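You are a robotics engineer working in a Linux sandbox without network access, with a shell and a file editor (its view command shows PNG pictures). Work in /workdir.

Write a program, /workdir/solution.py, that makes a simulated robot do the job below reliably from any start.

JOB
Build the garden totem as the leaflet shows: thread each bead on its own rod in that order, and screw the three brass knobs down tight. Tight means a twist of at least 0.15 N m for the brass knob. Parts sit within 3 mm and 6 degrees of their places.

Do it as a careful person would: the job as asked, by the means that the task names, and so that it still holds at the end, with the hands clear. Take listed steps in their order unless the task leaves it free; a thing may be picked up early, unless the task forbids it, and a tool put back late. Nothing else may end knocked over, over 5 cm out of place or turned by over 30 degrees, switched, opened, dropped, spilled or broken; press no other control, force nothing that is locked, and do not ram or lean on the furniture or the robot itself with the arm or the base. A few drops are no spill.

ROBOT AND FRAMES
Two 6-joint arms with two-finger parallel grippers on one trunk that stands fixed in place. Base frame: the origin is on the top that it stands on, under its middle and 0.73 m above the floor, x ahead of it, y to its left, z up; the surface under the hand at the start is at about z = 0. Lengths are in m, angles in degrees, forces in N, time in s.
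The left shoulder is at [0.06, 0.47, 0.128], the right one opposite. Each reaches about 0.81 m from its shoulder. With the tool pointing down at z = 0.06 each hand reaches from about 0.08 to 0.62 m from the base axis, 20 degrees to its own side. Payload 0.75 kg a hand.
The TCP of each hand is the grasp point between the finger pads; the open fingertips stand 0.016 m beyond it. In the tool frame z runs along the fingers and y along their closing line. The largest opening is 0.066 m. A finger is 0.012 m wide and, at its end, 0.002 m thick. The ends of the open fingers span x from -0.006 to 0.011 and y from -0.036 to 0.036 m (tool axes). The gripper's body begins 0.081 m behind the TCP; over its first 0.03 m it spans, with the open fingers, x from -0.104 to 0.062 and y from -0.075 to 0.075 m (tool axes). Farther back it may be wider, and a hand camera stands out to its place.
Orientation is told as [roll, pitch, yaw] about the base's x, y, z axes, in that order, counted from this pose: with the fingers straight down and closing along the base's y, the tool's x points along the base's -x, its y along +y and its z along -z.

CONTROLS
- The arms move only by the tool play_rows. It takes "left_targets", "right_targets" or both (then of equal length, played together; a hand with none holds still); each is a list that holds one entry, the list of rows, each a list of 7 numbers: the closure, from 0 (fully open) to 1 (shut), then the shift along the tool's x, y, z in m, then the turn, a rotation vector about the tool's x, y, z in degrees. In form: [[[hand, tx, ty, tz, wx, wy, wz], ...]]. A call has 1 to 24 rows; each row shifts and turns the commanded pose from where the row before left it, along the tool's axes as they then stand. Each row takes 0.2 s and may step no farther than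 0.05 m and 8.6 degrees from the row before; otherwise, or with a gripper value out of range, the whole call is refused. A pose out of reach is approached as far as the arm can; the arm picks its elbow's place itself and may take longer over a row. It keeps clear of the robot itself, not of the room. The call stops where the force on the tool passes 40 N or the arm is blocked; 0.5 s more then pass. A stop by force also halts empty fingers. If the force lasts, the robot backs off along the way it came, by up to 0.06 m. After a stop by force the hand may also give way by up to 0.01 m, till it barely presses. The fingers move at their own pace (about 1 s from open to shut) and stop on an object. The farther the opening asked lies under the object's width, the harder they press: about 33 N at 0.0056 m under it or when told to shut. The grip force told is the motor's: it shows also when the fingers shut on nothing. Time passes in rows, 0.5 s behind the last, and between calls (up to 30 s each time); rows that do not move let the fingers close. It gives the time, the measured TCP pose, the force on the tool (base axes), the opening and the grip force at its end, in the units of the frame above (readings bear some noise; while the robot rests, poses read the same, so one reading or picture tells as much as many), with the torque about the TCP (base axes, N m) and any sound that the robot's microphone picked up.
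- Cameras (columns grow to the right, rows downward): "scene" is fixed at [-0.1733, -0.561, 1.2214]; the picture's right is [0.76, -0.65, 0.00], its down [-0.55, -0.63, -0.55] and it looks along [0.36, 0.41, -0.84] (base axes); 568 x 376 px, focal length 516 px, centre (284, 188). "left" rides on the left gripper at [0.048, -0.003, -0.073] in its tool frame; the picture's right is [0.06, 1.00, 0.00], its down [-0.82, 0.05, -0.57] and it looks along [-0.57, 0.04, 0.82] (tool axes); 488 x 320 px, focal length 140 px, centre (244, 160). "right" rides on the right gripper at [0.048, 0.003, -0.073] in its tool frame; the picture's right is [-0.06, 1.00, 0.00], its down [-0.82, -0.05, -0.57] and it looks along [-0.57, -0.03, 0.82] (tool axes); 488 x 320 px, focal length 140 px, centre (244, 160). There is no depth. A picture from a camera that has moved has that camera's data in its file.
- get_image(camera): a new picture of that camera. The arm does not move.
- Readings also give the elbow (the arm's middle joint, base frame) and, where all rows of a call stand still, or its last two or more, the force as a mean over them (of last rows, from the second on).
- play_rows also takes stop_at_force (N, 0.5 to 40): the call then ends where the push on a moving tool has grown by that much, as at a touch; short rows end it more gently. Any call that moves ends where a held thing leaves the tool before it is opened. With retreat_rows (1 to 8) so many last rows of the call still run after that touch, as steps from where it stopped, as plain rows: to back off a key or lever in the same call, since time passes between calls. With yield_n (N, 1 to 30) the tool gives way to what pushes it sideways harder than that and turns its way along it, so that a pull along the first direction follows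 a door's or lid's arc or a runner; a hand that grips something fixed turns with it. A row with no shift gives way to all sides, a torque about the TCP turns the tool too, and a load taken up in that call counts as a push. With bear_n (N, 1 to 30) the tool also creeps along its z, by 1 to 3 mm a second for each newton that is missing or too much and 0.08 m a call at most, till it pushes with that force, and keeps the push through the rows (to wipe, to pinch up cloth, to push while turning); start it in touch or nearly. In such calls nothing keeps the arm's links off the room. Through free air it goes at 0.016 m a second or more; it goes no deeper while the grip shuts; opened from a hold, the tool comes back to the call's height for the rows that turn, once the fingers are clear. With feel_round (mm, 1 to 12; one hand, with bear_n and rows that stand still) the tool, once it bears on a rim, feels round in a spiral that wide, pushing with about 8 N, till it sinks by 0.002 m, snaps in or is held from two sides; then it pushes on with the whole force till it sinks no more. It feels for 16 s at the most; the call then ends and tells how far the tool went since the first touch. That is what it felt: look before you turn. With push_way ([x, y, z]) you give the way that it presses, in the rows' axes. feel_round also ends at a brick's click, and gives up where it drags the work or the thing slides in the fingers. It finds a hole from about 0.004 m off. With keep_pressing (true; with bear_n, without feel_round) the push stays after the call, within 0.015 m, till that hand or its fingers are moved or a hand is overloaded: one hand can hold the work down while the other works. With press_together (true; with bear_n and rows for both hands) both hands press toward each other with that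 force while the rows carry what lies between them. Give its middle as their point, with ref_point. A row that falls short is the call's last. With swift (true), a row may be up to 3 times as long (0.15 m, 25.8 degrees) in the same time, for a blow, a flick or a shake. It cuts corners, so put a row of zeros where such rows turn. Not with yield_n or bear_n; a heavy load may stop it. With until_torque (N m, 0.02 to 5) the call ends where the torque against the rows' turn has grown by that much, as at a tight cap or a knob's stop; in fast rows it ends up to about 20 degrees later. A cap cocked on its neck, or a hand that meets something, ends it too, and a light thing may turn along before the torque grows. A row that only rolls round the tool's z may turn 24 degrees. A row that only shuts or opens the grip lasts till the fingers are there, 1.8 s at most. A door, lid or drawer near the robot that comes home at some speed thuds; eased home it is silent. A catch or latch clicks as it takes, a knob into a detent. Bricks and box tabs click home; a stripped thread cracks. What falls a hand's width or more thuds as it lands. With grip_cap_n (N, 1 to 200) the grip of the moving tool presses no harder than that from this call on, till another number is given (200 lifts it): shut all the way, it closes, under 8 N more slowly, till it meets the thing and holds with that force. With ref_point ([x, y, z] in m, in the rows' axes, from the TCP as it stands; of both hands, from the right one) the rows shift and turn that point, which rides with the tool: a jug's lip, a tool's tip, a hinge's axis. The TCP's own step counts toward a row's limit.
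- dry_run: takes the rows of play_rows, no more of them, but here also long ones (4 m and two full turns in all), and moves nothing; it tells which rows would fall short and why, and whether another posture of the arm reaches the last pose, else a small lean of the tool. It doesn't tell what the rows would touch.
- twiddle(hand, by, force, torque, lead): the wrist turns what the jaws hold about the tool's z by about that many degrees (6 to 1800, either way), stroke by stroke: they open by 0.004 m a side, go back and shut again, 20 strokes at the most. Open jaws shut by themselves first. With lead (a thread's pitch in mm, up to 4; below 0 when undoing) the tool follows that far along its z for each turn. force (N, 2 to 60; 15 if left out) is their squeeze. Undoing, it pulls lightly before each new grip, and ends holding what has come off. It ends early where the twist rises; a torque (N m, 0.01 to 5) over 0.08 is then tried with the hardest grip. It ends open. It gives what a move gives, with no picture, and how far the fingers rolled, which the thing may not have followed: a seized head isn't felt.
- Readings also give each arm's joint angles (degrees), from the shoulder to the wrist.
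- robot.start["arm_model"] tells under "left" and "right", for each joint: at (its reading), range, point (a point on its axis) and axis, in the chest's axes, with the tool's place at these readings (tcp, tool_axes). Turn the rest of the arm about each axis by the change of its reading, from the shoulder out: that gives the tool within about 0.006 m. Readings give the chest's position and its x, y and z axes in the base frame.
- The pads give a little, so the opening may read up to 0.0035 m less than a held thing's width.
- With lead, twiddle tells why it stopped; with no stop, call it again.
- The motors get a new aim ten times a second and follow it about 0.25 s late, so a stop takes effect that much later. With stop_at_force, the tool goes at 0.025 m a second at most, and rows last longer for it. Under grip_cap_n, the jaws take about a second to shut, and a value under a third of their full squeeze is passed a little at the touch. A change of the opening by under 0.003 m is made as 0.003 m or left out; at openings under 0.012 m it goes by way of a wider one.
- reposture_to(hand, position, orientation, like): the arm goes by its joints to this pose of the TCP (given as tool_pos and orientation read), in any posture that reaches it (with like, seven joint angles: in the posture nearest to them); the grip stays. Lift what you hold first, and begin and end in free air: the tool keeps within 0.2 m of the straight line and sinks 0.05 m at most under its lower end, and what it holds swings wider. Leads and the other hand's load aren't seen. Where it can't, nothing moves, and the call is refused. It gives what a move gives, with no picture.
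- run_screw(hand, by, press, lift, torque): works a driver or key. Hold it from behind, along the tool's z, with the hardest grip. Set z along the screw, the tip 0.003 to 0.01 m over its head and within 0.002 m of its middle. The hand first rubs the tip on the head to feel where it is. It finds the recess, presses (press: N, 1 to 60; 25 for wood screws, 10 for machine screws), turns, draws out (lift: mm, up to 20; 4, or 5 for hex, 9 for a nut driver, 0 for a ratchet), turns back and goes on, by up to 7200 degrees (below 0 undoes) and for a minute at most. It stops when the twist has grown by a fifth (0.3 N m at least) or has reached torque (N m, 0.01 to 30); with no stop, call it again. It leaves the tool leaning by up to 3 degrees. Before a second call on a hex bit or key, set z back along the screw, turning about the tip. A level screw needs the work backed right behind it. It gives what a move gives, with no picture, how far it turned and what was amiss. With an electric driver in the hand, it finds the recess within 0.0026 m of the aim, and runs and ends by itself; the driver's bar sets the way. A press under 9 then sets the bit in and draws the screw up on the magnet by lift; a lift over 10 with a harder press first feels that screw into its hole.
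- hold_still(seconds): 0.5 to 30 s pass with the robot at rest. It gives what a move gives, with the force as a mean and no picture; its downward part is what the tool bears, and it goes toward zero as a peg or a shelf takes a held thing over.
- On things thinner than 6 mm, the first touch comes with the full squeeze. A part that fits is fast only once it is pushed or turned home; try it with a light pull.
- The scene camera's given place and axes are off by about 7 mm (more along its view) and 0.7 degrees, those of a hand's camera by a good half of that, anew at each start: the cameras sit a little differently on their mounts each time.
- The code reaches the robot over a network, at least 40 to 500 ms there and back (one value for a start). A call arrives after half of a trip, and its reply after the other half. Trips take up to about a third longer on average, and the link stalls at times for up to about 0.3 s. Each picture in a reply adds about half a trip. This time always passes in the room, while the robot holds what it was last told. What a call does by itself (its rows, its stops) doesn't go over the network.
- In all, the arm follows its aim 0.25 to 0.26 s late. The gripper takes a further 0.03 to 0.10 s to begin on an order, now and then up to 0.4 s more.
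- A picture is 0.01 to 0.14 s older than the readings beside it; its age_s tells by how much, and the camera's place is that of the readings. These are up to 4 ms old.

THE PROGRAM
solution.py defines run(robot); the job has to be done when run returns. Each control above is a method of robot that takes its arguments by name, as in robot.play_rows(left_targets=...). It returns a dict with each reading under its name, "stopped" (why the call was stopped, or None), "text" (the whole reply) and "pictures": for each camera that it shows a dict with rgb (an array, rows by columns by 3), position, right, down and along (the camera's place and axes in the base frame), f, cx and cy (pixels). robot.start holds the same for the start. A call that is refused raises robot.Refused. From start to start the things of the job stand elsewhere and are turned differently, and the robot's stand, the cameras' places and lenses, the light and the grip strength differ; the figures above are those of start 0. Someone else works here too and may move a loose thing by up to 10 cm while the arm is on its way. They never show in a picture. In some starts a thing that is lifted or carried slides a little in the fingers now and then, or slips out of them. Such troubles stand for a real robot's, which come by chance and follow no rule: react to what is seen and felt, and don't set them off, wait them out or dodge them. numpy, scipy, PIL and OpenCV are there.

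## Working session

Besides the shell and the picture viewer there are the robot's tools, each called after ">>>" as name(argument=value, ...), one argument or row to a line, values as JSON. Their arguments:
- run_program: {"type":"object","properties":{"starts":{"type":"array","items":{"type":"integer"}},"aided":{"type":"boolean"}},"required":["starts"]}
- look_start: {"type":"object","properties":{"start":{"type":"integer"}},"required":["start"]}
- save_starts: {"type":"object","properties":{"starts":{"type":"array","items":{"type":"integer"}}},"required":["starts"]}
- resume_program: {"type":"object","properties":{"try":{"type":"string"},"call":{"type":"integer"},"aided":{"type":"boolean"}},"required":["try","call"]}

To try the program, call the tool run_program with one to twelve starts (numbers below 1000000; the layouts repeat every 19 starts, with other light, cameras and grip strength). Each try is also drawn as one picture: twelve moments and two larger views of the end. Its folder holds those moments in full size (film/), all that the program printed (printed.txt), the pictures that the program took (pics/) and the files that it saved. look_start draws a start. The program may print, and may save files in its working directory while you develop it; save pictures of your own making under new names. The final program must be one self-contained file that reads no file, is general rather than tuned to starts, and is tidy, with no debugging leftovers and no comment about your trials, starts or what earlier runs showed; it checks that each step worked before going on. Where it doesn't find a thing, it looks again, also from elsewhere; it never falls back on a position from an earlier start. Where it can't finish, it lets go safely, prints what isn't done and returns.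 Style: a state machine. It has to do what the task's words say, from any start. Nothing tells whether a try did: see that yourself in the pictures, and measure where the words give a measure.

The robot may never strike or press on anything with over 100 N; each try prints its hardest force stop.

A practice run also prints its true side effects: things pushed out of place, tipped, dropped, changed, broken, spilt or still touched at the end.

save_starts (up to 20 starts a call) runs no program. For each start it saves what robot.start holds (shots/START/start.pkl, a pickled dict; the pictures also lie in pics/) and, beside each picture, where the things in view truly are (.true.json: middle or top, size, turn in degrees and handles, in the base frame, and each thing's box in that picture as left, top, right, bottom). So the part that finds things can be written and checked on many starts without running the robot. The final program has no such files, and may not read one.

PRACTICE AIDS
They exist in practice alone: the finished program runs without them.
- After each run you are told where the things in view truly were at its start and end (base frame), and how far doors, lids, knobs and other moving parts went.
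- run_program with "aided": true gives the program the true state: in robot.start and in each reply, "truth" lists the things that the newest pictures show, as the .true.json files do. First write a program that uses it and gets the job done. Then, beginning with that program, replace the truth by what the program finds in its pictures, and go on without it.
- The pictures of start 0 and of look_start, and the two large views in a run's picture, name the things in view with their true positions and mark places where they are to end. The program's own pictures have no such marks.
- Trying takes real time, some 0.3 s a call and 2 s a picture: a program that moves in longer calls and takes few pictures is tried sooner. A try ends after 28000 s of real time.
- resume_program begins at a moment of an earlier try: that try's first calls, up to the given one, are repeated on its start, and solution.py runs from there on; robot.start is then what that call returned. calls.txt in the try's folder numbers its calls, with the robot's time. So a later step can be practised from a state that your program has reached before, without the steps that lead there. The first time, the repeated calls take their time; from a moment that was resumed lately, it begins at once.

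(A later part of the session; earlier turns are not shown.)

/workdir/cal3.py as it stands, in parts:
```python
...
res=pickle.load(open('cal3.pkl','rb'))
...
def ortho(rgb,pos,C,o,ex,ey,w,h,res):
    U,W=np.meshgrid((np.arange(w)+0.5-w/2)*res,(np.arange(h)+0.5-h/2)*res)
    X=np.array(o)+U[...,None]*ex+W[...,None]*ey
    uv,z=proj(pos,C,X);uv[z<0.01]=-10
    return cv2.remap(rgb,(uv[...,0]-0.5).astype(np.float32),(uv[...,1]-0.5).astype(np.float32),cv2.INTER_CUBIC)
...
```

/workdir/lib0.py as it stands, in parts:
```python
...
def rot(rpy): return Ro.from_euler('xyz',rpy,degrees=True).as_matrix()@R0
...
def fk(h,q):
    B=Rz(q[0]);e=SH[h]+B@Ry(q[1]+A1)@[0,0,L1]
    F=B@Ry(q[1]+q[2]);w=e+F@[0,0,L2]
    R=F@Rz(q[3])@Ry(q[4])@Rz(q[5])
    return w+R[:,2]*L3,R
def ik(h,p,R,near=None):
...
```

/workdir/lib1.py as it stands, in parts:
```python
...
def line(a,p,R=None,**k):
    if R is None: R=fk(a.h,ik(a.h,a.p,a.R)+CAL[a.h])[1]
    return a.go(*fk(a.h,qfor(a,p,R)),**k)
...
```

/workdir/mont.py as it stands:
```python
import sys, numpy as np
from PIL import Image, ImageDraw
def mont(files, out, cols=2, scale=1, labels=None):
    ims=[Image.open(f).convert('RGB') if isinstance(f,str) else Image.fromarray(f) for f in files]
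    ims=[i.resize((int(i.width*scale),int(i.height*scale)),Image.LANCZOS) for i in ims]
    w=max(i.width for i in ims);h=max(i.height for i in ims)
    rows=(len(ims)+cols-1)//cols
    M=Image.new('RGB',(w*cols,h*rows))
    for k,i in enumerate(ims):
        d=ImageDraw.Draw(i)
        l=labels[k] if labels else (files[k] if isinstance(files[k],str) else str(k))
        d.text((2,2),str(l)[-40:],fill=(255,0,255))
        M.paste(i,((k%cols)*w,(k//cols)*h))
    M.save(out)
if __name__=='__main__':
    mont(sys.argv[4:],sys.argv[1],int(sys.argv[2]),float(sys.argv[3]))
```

```bash
cd /workdir; tail -n +14 runs/007*/printed.txt | sed -E 's/cmd \[[^]]*\] err mm \[[^]]*\] deg \[[^]]*\]//' | cut -c1-150;   python3 mont.py v/b.png 4 1 $(ls runs/007*/pics/*right.png | sed -n 2,17p)
```

```text
right  F [2.4, 3.7, 2.3] gap 0.0659 0.0 t 25.3 None []
right  F [0.8, 1.0, 2.1] gap 0.0659 0.1 t 26.8 None []
right  F [-0.1, 0.5, 2.8] gap 0.0659 0.1 t 28.1 None []
   tline err [-0.7  2.4  1. ] [-0.    0.05  0.21 -1.    0.35  0.9 ]
   settle 0 [-0.    0.05  0.21 -1.    0.35  0.9 ] [ 0.7 -2.4 -1. ]
right  F [1.1, 0.0, 1.9] gap 0.0659 0.1 t 29.2 None []
   settle 1 [-0.07 -0.02 -0.17  1.    0.04 -1.23] [-0.3  0.4  0.2]
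right  F [-1.3, -1.7, -0.8] gap 0.0659 0.1 t 30.3 None []
   settle 2 [-0.05  0.01  0.1   0.22 -0.35 -0.51] [-0.5  0.4 -0.6]
right  F [1.1, 3.2, 0.5] gap 0.0659 0.0 t 31.5 None []
   settle 3 [ 0.08  0.04 -0.21 -0.24  0.42  0.32] [0.8 0.  0.8]
right  F [-1.9, -3.6, -0.1] gap 0.0659 0.1 t 32.6 None []
right  F [-1.1, -1.0, 4.2] gap 0.0659 0.1 t 34.6 None []
   tline err [-1.2  0.5  1.7] [-0.14  0.39 -0.24  0.26  0.19 -0.35]
   settle 0 [-0.14  0.39 -0.24  0.26  0.19 -0.35] [ 1.2 -0.5 -1.7]
right  F [-3.1, -3.2, 4.3] gap 0.0659 0.1 t 35.8 None []
   settle 1 [ 0.1   0.23 -0.04  0.09  0.35  0.09] [-0.3 -0.8 -1.6]
right  F [-3.8, -5.5, 7.4] gap 0.0659 0.1 t 36.9 None []
   settle 2 [-0.04  0.14  0.19 -0.54 -0.11  0.02] [-0.1 -0.9 -1.5]
right  F [-0.7, 2.6, 14.3] gap 0.0655 0.0 t 38.0 None []
   settle 3 [ 0.13  0.11  0.16 -0.27  0.38 -0.02] [-0.7 -1.6 -1.5]
right  F [0.3, -0.2, 12.3] gap 0.0659 0.0 t 39.1 None []
right  F [-2.4, 5.0, 12.2] gap 0.0292 12.6 t 42.8 None []
right  F [0.2, -0.1, -3.3] gap 0.0292 12.7 t 44.8 None []
   tline err [ 0.4 -0.3  0.3] [ 0.15  0.07 -0.01 -0.29  0.12  0.23]
right  F [-0.6, 0.9, -4.0] gap 0.0292 12.4 t 46.5 None []
right  F [-2.8, -4.1, -2.3] gap 0.0292 12.2 t 47.7 None []
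right  F [0.0, 1.6, 1.8] gap 0.0292 13.1 t 49.2 None []
   tline err [ 0.7 -0.2 -0.3] [ 0.24  0.08 -0.2  -0.43  0.43  0.3 ]
   settle 0 [ 0.24  0.08 -0.2  -0.43  0.43  0.3 ] [-0.7  0.2  0.2]
right  F [-1.9, -4.5, -1.6] gap 0.0292 12.4 t 50.4 None []
   settle 1 [-0.11  0.06 -0.18  0.48 -0.03 -0.31] [0.1 0.8 0.5]
right  F [-2.6, -4.0, -2.3] gap 0.0292 12.1 t 51.5 None []
   settle 2 [-0.01  0.03 -0.02  0.18  0.19 -0.31] [-0.4 -0.3 -0.6]
right  F [0.2, -0.4, 0.0] gap 0.0292 12.7 t 52.6 None []
   settle 3 [-0.02 -0.06  0.1  -0.22 -0.17  0.36] [ 0.5 -0.2  0.2]
right  F [1.2, 3.4, 0.1] gap 0.0292 12.3 t 53.8 None []
right  F [-0.3, -0.3, 3.7] gap 0.0292 15.5 t 56.6 None []
   tline err [-1.7 -0.3  0.6] [-0.23  0.37 -0.48  0.36  0.4  -0.79]
right  F [-3.2, -0.8, 3.3] gap 0.0288 16.3 t 59.6 None []
   tline err [-1.4  0.1  0.7] [-0.17  0.22 -0.2   0.1   0.14 -0.66]
right  F [-0.1, 0.9, 1.8] gap 0.0529 0.1 t 61.3 None []
right  F [-0.4, 0.2, 0.9] gap 0.0659 0.1 t 62.7 None []
right  F [-0.3, 0.0, -3.4] gap 0.0659 0.1 t 64.8 None []
   tline err [-0.3  0.  -2.1] [-0.08 -0.07 -0.29  0.18  0.24 -0.4 ]
right  F [4.2, 2.4, 0.9] gap 0.0659 0.1 t 66.4 None []
right  F [0.2, 1.3, 2.0] gap 0.0659 0.1 t 67.7 None []
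right  F [0.3, 1.5, 2.2] gap 0.0659 0.1 t 69.0 None []
   tline err [-1.4  0.9  0.8] [-0.08  0.34 -0.32 -0.06  0.4   0.02]
   settle 0 [-0.08  0.34 -0.32 -0.06  0.4   0.02] [ 1.4 -0.9 -0.8]
right  F [-3.8, -2.9, -0.8] gap 0.0659 0.0 t 70.2 None []
   settle 1 [ 0.41  0.1   0.08 -0.85  0.28  1.41] [-1.   0.9 -0.6]
right  F [1.3, 0.0, 2.1] gap 0.0659 0.1 t 71.3 None []
   settle 2 [-0.06 -0.19  0.    0.45 -0.35  0.07] [0.1 1.1 1.2]
right  F [3.0, 2.8, -2.2] gap 0.0659 0.1 t 72.6 None []
   settle 3 [ 0.07  0.24 -0.01 -0.12  0.4  -0.56] [-0.5 -1.1 -1.8]
right  F [-0.3, -0.2, 0.4] gap 0.0659 0.0 t 73.7 None []
right  F [-1.5, 0.3, 6.3] gap 0.0659 0.7 t 75.8 None []
   tline err [-1.6  0.7  2.2] [ 0.01  0.61 -0.28 -0.91  0.35  0.74]
   settle 0 [ 0.01  0.61 -0.28 -0.91  0.35  0.74] [ 1.6 -0.7 -2.2]
right  F [-6.7, -3.2, 8.0] gap 0.0659 0.0 t 76.8 None []
   settle 1 [-0.28  0.08  0.3   0.64 -0.27 -0.81] [-1.4 -2.1 -2.5]
right  F [-1.0, 1.3, 15.4] gap 0.0655 0.1 t 78.0 None []
   settle 2 [-0.05 -0.01  0.25  0.91  0.32 -1.09] [-2.1 -2.4 -1.9]
right  F [5.0, 4.7, 4.9] gap 0.0659 0.5 t 79.1 None []
   settle 3 [ 0.17  0.36  0.07 -0.89  0.38  0.88] [-0.5 -1.  -2.3]
right  F [4.0, 2.0, 4.6] gap 0.0659 0.1 t 80.3 None []
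right  F [3.5, 5.1, 7.0] gap 0.0515 12.7 t 82.5 None []
right  F [-0.7, 0.6, -4.2] gap 0.0515 12.3 t 84.4 None []
   tline err [-0.6 -1.   0.1] [ 0.07  0.1   0.03 -0.51 -0.31  0.53]
right  F [-0.1, 0.8, -3.5] gap 0.0515 12.5 t 86.2 None []
right  F [-2.6, -5.8, -2.9] gap 0.0515 12.3 t 87.7 None []
right  F [-1.1, 0.7, 1.3] gap 0.0515 12.1 t 89.3 None []
   tline err [-1.9  0.2 -1.8] [-0.12 -0.02 -0.19 -0.26 -0.01 -0.11]
   settle 0 [-0.12 -0.02 -0.19 -0.26 -0.01 -0.11] [ 1.9 -0.2  1.8]
right  F [-1.2, -2.2, -1.4] gap 0.0515 12.4 t 90.4 None []
   settle 1 [ 0.16 -0.02 -0.05  0.1  -0.    0.04] [-1.5  0.9  0.5]
right  F [0.8, 0.7, -0.1] gap 0.0515 12.5 t 91.5 None []
   settle 2 [ 0.01 -0.05  0.09 -0.15  0.14 -0.24] [ 0.1 -0.9 -0.3]
right  F [2.3, 5.6, 0.2] gap 0.0515 13.2 t 92.6 None []
   settle 3 [ 0.04 -0.02 -0.67 -0.22  0.32  0.3 ] [0.9 1.  4.5]
right  F [-1.8, -3.3, -2.7] gap 0.0515 13.4 t 93.8 None []
right  F [-0.9, -0.4, 2.9] gap 0.0515 12.1 t 96.2 None []
   tline err [-1.6 -0.2 -3.4] [-0.07 -0.04 -0.47 -0.2   0.28 -0.05]
right  F [-1.6, 0.4, 2.5] gap 0.0515 13.0 t 98.9 None []
   tline err [-1.4 -0.4 -1.6] [-0.06  0.15 -0.53 -0.09  0.45 -0.09]
right  F [-0.1, 0.7, 2.1] gap 0.0526 0.1 t 100.7 None ['heard: thud']
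right  F [-1.3, -1.7, 0.3] gap 0.0659 0.1 t 102.1 None []
right  F [-1.8, -3.6, -3.3] gap 0.0659 0.1 t 104.2 None []
   tline err [-0.6  0.6 -6.1] [ 0.03 -0.34 -0.44 -0.33  0.22  0.31]
```

View /workdir/v/b.png

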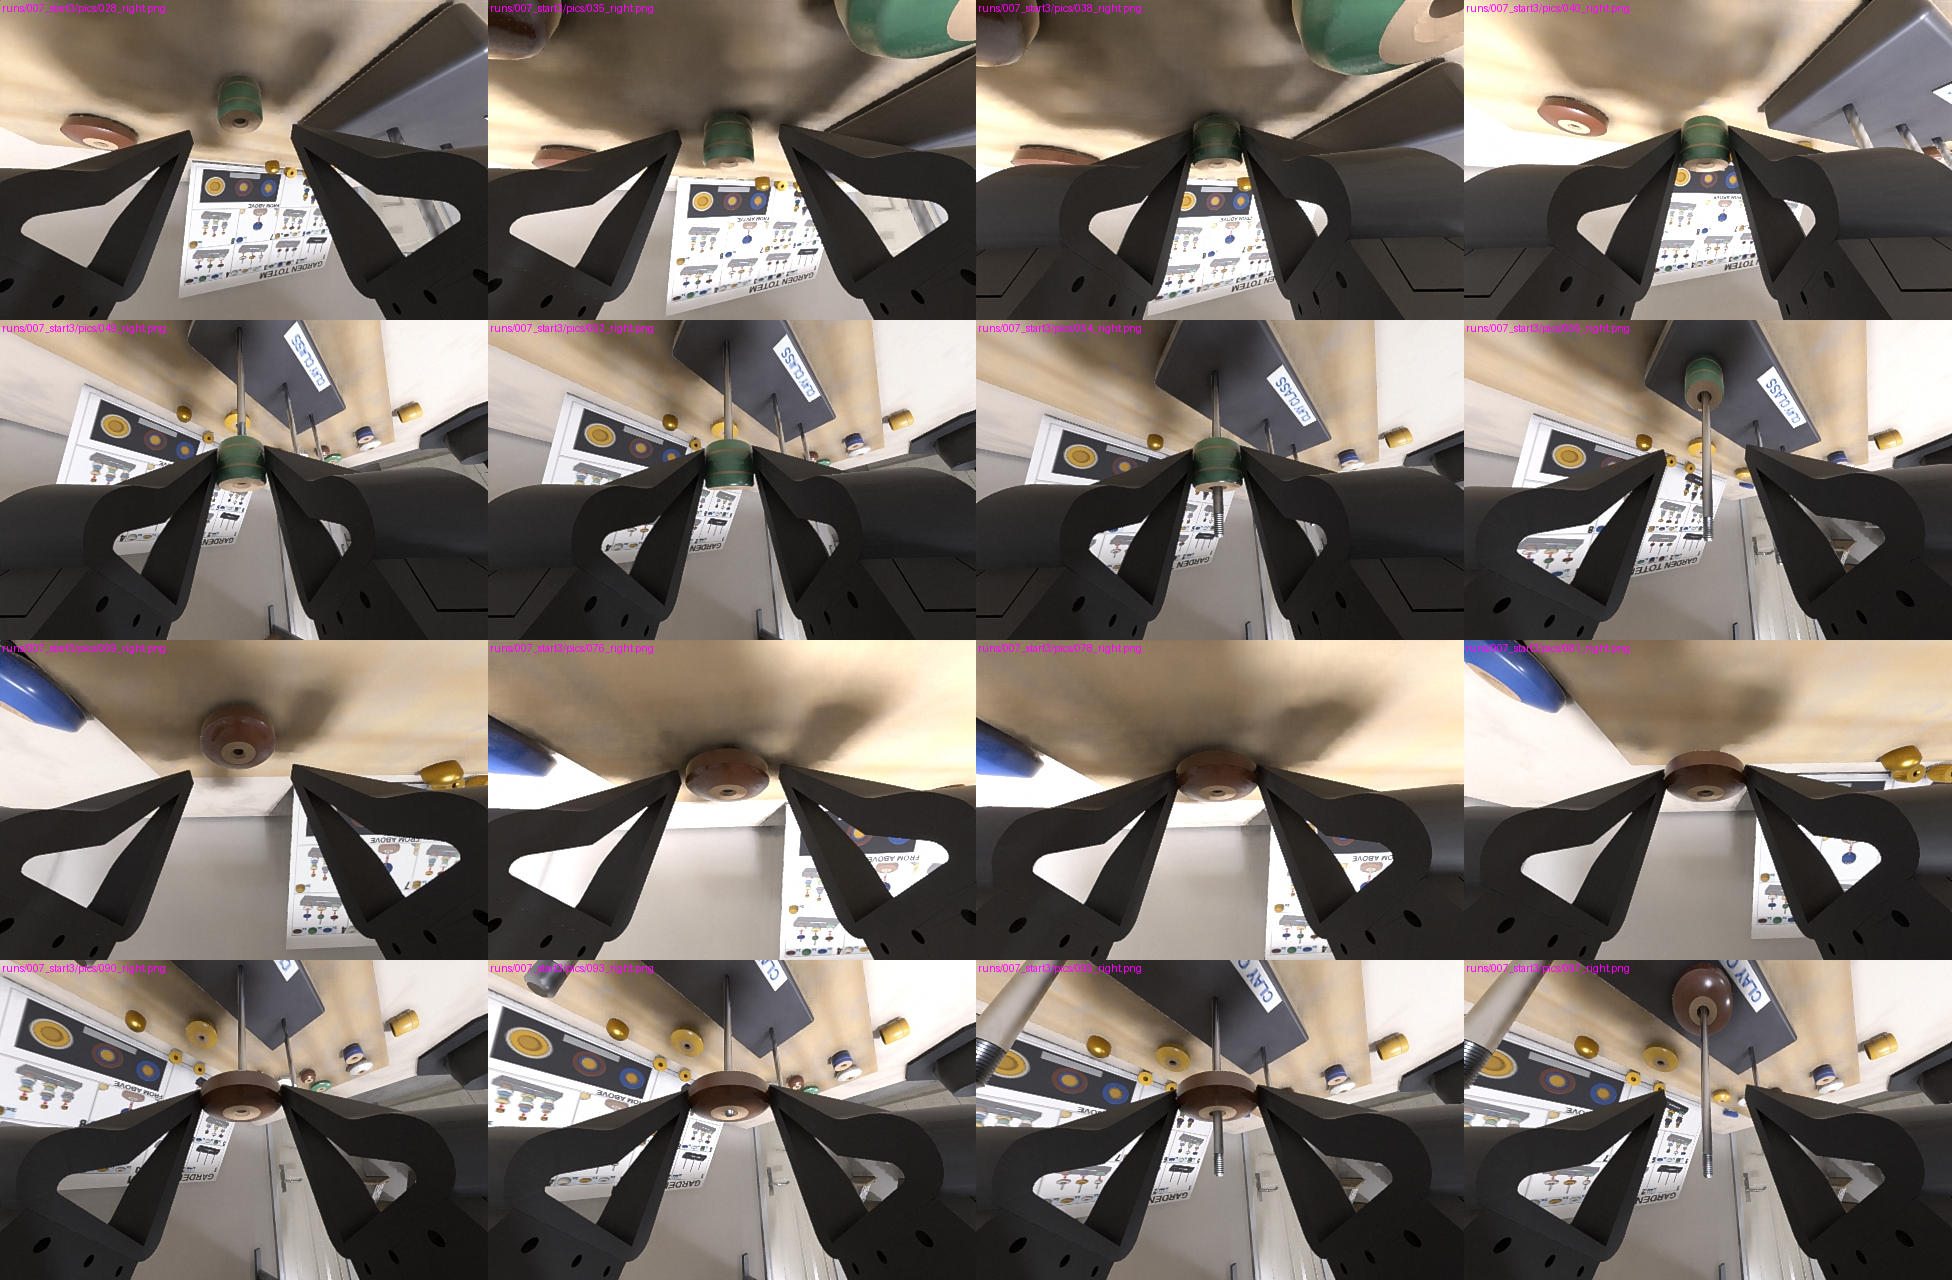

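```bash
cd /workdir; cat > shape.py <<'E'
from cal3 import *
L=pickle.load(open('runs/007_start3/log.pkl','rb'))
CAL={'right':np.r_[np.radians([-0.0,-0.27,0.12,-0.59,0.33,-3.19])],'left':np.radians([0.65,-0.93,0.82,-2.87,-1.26,-1.02])}
CAM={'right':np.r_[-0.0062,0.0012,0.0048,np.radians([0.12,0.22,-0.36])],'left':np.r_[-0.0044,-0.0023,0.0046,np.radians([-0.14,0.05,-0.12])]}
def campose(h,r):
    c=r['pictures'][h];x,V,M,t=res[h]
    C=np.stack([c['right'],c['down'],c['along']],1);R=C@M.T;p=c['position']-R@t
    p,R=fk(h,ik(h,p,R)+CAL[h])
    return p+R@(t+CAM[h][:3]),R@M@Ro.from_rotvec(CAM[h][3:]).as_matrix(),p,R
if __name__=='__main__':
  ims=[]
  for r in L:
    if 'left' in r.get('pictures',{}):
        st=r['state'];p,R=fk('right',ik('right',np.array(st['right_tool_pos']),rot(st['right_orientation']))+CAL['right'])
        pos,C,_,_=campose('left',r)
        d=R.T@(pos-p);print(d)
        ax=0 if abs(d[1])>abs(d[0]) else 1
        im=ortho(r['pictures']['left']['rgb'],pos,C,p-R[:,2]*0.07,R[:,ax],R[:,2],480,480,0.0005)
        im=(255*(im/255.)**0.55).astype(np.uint8)
        for k in range(0,480,40):
            cv2.line(im,(k,0),(k,480),(255,0,255) if k==240 else (200,200,0));cv2.line(im,(0,k+20),(480,k+20),(255,0,255) if k==360 else (200,200,0))
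        ims.append(im)
  mont(ims,'v/a.png',4,1)
E
python3 shape.py
```

```text
[-0.0099  0.1939 -0.0742]
[-0.0072  0.254  -0.0717]
[-0.0072  0.2544 -0.0721]
[-0.0187  0.1634 -0.0241]
```

View /workdir/v/a.png

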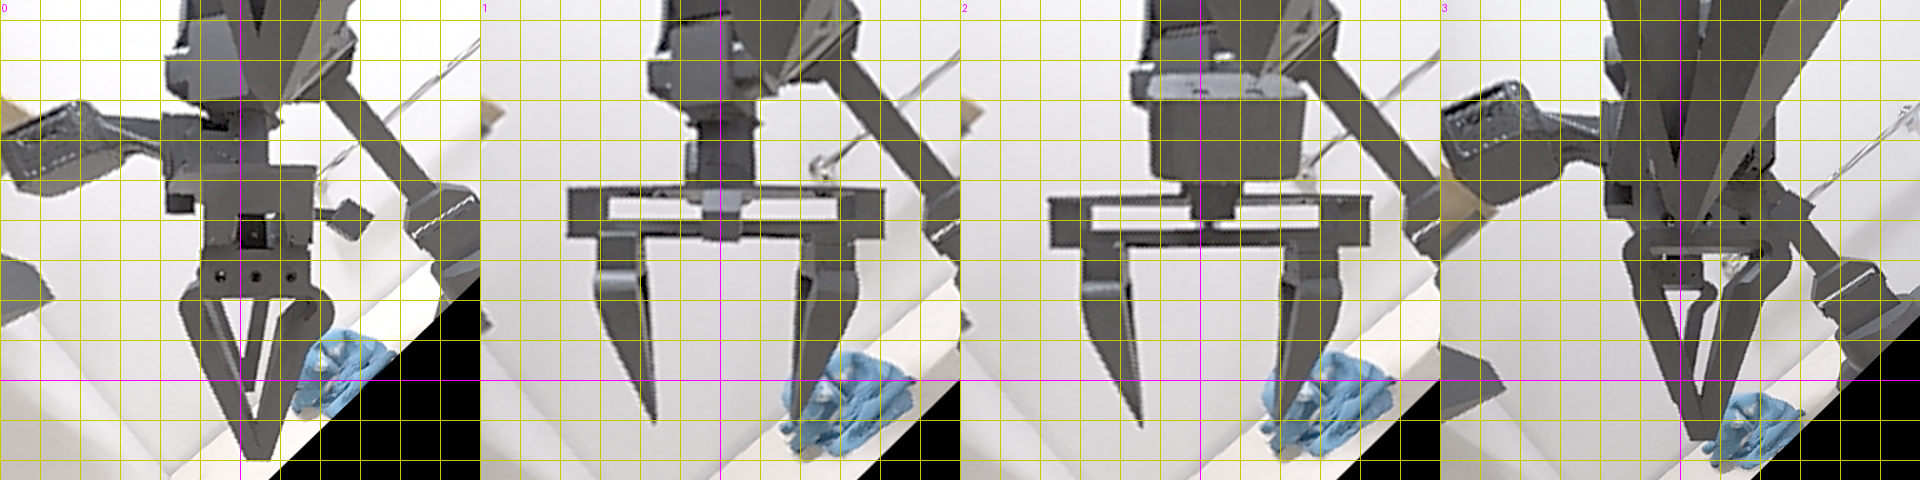

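```bash
cd /workdir && ls && cat lib0.py lib1.py lib2.py exp3.py
```

```text
cal1.py
cal2.py
cal3.pkl
cal3.py
exp1.py
exp2.py
exp3.py
lib0.py
lib1.py
lib2.py
mont.py
pics
runs
shape.py
shots
solution.py
start0
v
import numpy as np, pickle
from scipy.spatial.transform import Rotation as Ro
np.set_printoptions(precision=4,suppress=True,linewidth=200)
R0=np.diag([-1,1,-1.])
def rot(rpy): return Ro.from_euler('xyz',rpy,degrees=True).as_matrix()@R0
def rpy(R): return Ro.from_matrix(R@R0).as_euler('xyz',degrees=True)
def Rz(a):
    c,s=np.cos(a),np.sin(a);return np.array([[c,-s,0],[s,c,0],[0,0,1.]])
def Ry(a):
    c,s=np.cos(a),np.sin(a);return np.array([[c,0,s],[0,1,0],[-s,0,c]])
SH={'left':np.array([0.06,0.47,0.128]),'right':np.array([0.06,-0.47,0.128])}
L1,A1,L2,L3=0.3059,np.radians(11.22),0.3,0.1998
def qread(h,r):
    q=np.radians(np.array(r[h+'_joint angles']))[[0,1,3,4,5,6]]
    return q*([-1,1,1,-1,1,-1] if h=='left' else 1)
def fk(h,q):
    B=Rz(q[0]);e=SH[h]+B@Ry(q[1]+A1)@[0,0,L1]
    F=B@Ry(q[1]+q[2]);w=e+F@[0,0,L2]
    R=F@Rz(q[3])@Ry(q[4])@Rz(q[5])
    return w+R[:,2]*L3,R
def ik(h,p,R,near=None):
    w=np.array(p)-R[:,2]*L3-SH[h];d=np.linalg.norm(w)
    if d>L1+L2-0.002: return None
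    q1=np.arctan2(w[1],w[0]);r=np.hypot(w[0],w[1])
    b=np.arccos((d*d-L1*L1-L2*L2)/(2*L1*L2))
    u=np.arctan2(r,w[2])-np.arctan2(L2*np.sin(b),L1+L2*np.cos(b))
    M=(Rz(q1)@Ry(u+b)).T@R
    q=np.array([q1,u-A1,b+A1,np.arctan2(M[1,2],M[0,2]),np.arccos(np.clip(M[2,2],-1,1)),np.arctan2(M[2,1],-M[2,0])])
    return q
def tool(az,tilt,roll=0):
    """fingers lean by tilt towards azimuth az; roll about the fingers"""
    return Rz(np.radians(az))@Ry(np.radians(180-tilt))@Rz(np.radians(roll))
LOG=[]
class Arm:
    def __init__(s,robot,h):
        s.r=robot;s.h=h;s.last=robot.start;s.g=0
        s.p,s.R=s.pose()
    def pose(s):
        return np.array(s.last[s.h+'_tool_pos']),rot(s.last[s.h+'_orientation'])
    def play(s,rows,**k):
        r=s.r.play_rows(**{s.h+'_targets':[[list(map(float,x)) for x in rows]]},**k)
        s.note(r);return r
    def note(s,r):
        s.last=r;r['cmd']=(s.h,s.p,s.R);LOG.append(r)
        p,R=s.pose()
        extra=[l for l in r['text'].split('\n') if not l.startswith(('left_','right_','chest','time')) and 'joints allow' not in l]
        print(s.h,'cmd',s.p,'err mm',((p-s.p)*1000).round(1),'deg',Ro.from_matrix(R@s.R.T).as_rotvec(degrees=True).round(1),'F',r[s.h+'_wrist_force'],'gap',r[s.h+'_finger_gap'],r[s.h+'_gripper_force'],'t',r['time'],r['stopped'],extra)
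    def rows(s,poses):
        out=[]
        for p,R in poses:
            out.append([s.g,*(s.R.T@(p-s.p)),*Ro.from_matrix(s.R.T@R).as_rotvec(degrees=True)]);s.p,s.R=p,R
        return out
    def run(s,poses,**k):
        for i in range(0,len(poses),24): r=s.play(s.rows(poses[i:i+24]),**k)
        return r
    def go(s,p,R=None,step=0.04,ang=7,**k):
        p=np.array(p,float);R=s.R if R is None else R
        w=Ro.from_matrix(s.R.T@R).as_rotvec(degrees=True)
        n=int(max(1,np.ceil(np.linalg.norm(p-s.p)/step),np.ceil(np.linalg.norm(w)/ang)))
        return s.run([(s.p+(p-s.p)*i/n,s.R@Ro.from_rotvec(w*i/n,degrees=True).as_matrix()) for i in range(1,n+1)],**k)
    def pic(s,c=None):
        r=s.r.get_image(camera=c or s.h);r['state']={k:v for k,v in s.last.items() if k not in('pictures','truth')};LOG.append(r);return r
def save():
    pickle.dump(LOG,open('log.pkl','wb'))
CAL={'right':np.r_[np.radians([-0.0,-0.27,0.12,-0.59,0.33,-3.19])],'left':np.radians([0.65,-0.93,0.82,-2.87,-1.26,-1.02])}
def qmeas(a):
    return ik(a.h,*a.pose())
def true_pose(a):
    return fk(a.h,qmeas(a)+CAL[a.h])
def qfor(a,p,R):
    q=ik(a.h,np.array(p,float),R)
    assert q is not None,(p,'unreachable')
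    return q-CAL[a.h]
def jump(a,p,R):
    q=qfor(a,p,R);P,Q=fk(a.h,q)
    like=np.degrees(q)*([-1,1,1,-1,1,-1] if a.h=='left' else 1)
    r=a.r.reposture_to(hand=a.h,position=[float(x) for x in P],orientation=[float(x) for x in rpy(Q)],like=[float(x) for x in np.insert(like,2,0)])
    a.p,a.R=P,Q;a.note(r)
    print('   q',np.degrees(q).round(0),'dq',np.degrees(q-qmeas(a)).round(2))
    return q
def line(a,p,R=None,**k):
    if R is None: R=fk(a.h,ik(a.h,a.p,a.R)+CAL[a.h])[1]
    return a.go(*fk(a.h,qfor(a,p,R)),**k)
def azim(h,p): return np.degrees(np.arctan2(p[1]-SH[h][1],p[0]-SH[h][0]))
BAND=np.radians([0.2,0.85,0.6,0.2,0.3,0.3])
def bias(q):
    r=L1*np.sin(q[1]+A1)*0.75+0.45*L2*np.sin(q[1]+q[2])
    return np.radians([0,-1.0,-0.2,0,-0.2,0])
def cmdq(a): return ik(a.h,a.p,a.R)
def glide(a,qs,hold=1,**k):
    """follow read-space joint path with friction feed-forward"""
    prev=qmeas(a);s=np.zeros(6);poses=[]
    for q in qs:
        d=q-prev;s=np.where(abs(d)>np.radians(0.02),np.sign(d),s);prev=q
        poses.append(fk(a.h,q+a.bias+BAND*s))
    poses+=[poses[-1]]*hold
    r=a.run(poses,**k);a.s=s
    return r
def settle(a,q,tol=0.0005,n=4):
    for i in range(n):
        qm=qmeas(a);e=q-qm
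        pe=fk(a.h,q)[0]-fk(a.h,qm)[0]
        print('   settle',i,np.degrees(e).round(2),(pe*1000).round(1))
        if np.linalg.norm(pe)<tol and abs(e).max()<np.radians(0.4): break
        c=cmdq(a)
        lag=c-qm
        move=abs(e)>np.radians(0.03)
        want=a.bias+BAND*np.sign(e)
        lag2=np.where(np.sign(e)==a.s,np.where(np.sign(e)>0,np.maximum(lag,want),np.minimum(lag,want)),want)
        c=np.where(move,q+lag2,q+a.bias)
        a.s=np.where(move,np.sign(e),0)
        P=fk(a.h,c);a.run([P,P])
def tline(a,p,R=None,step=0.02,**k):
    p0,Rs=true_pose(a);p=np.array(p,float);R=Rs if R is None else R
    w=Ro.from_matrix(Rs.T@R).as_rotvec()
    n=int(max(1,np.ceil(np.linalg.norm(p-p0)/step),np.ceil(np.linalg.norm(w)/0.08)))
    qs=[qfor(a,p0+(p-p0)*i/n,Rs@Ro.from_rotvec(w*i/n).as_matrix()) for i in range(1,n+1)]
    r=glide(a,qs,**k)
    print('   tline err',((true_pose(a)[0]-p)*1000).round(1),np.degrees(qs[-1]-qmeas(a)).round(2))
    return qs[-1]
def tjump(a,p,R):
    q=qfor(a,p,R);s=np.sign(q-qmeas(a));c=q+a.bias+BAND*s
    P,Q=fk(a.h,c)
    like=np.degrees(c)*([-1,1,1,-1,1,-1] if a.h=='left' else 1)
    r=a.r.reposture_to(hand=a.h,position=[float(x) for x in P],orientation=[float(x) for x in rpy(Q)],like=[float(x) for x in np.insert(like,2,0)])
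    a.p,a.R=P,Q;a.note(r);a.s=s
    return q
def grip(a,g,**k):
    a.g=g;return a.play([[g,0,0,0,0,0,0]],**k)
def arms(robot):
    L=Arm(robot,'left');A=Arm(robot,'right')
    L.bias=np.radians([0,-0.5,-0.2,0,-0.2,0]);A.bias=np.radians([0,-1.1,-0.25,0,-0.25,0])
    return L,A
def run(robot):
    L,A=arms(robot)
    tjump(L,[0.25,0.42,0.26],rot([0,0,0]))
    tjump(A,[0.30,-0.2,0.28],tool(40,30))
    P=np.array([0.36,-0.10,0.27])
    R=tool(0,40);mid=P-R[:,2]*0.06
    tjump(A,P,R)
    Q=tool(-90,75);c=mid+np.array([0,0.2,0.02])
    tjump(L,c-Q@[0.048,0,-0.073],Q);L.pic()
    c=mid+np.array([0,0.26,0.02])
    tjump(L,c-Q@[0.048,0,-0.073],Q)
    try:
        tjump(A,P,tool(0,40,90));L.pic()
        tjump(A,P,tool(0,40,-90));L.pic()
    except robot.Refused as e: print(e)
    tjump(A,P,R)
    c=P+np.array([0.0,0.17,0.035])
    try:
        tline(L,c-Q@[0.048,0,-0.073],Q);L.pic()
        c=P+np.array([0.0,0.27,0.035])
        tline(L,c-Q@[0.048,0,-0.073],Q)
    except robot.Refused as e: print(e)
    tjump(L,[0.25,0.42,0.26],rot([0,0,0]))
    # barrel on the right rod
    for B,hh,rod,off in [([0.341,-0.165,0.025],0.013,[0.311,-0.065,0.169],0),([0.426,-0.275,0.0205],0.0085,[0.311,0.015,0.191],0)]:
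        B=np.array(B);rod=np.array(rod)
        R=tool(azim('right',B)-25,35);T=B-R[:,2]*(0.008 if hh>0.01 else 0.012)
        tjump(A,T+[0,-0.03,0.2],R)
        tjump(A,T+[0,0,0.06],R)
        q=tline(A,T+[0,0,0.03],R);settle(A,q);A.pic()
        q=tline(A,T,R,step=0.01);settle(A,q);A.pic()
        grip(A,1,grip_cap_n=15);A.pic()
        tline(A,T+[0,0,0.05],R);A.pic()
        tjump(A,T+[0,-0.02,0.23],R)
        R2=tool(45,35);o=R2@R.T@(T-B)
        tjump(A,rod+o+[0,0,hh+0.035],R2)
        q=tline(A,rod+o+[0,0,hh+0.008],R2,step=0.01);settle(A,q);A.pic()
        tline(A,rod+o+[0,0,hh-0.012],R2,step=0.003);A.pic()
        if true_pose(A)[0][2]<rod[2]+o[2]+hh-0.008:
            tline(A,rod+o+[0,0,-0.04],R2,step=0.005);A.pic()
            grip(A,0.2);A.pic();grip(A,0)
        tline(A,rod+o+[0,0,0.06],R2)
    save()
```

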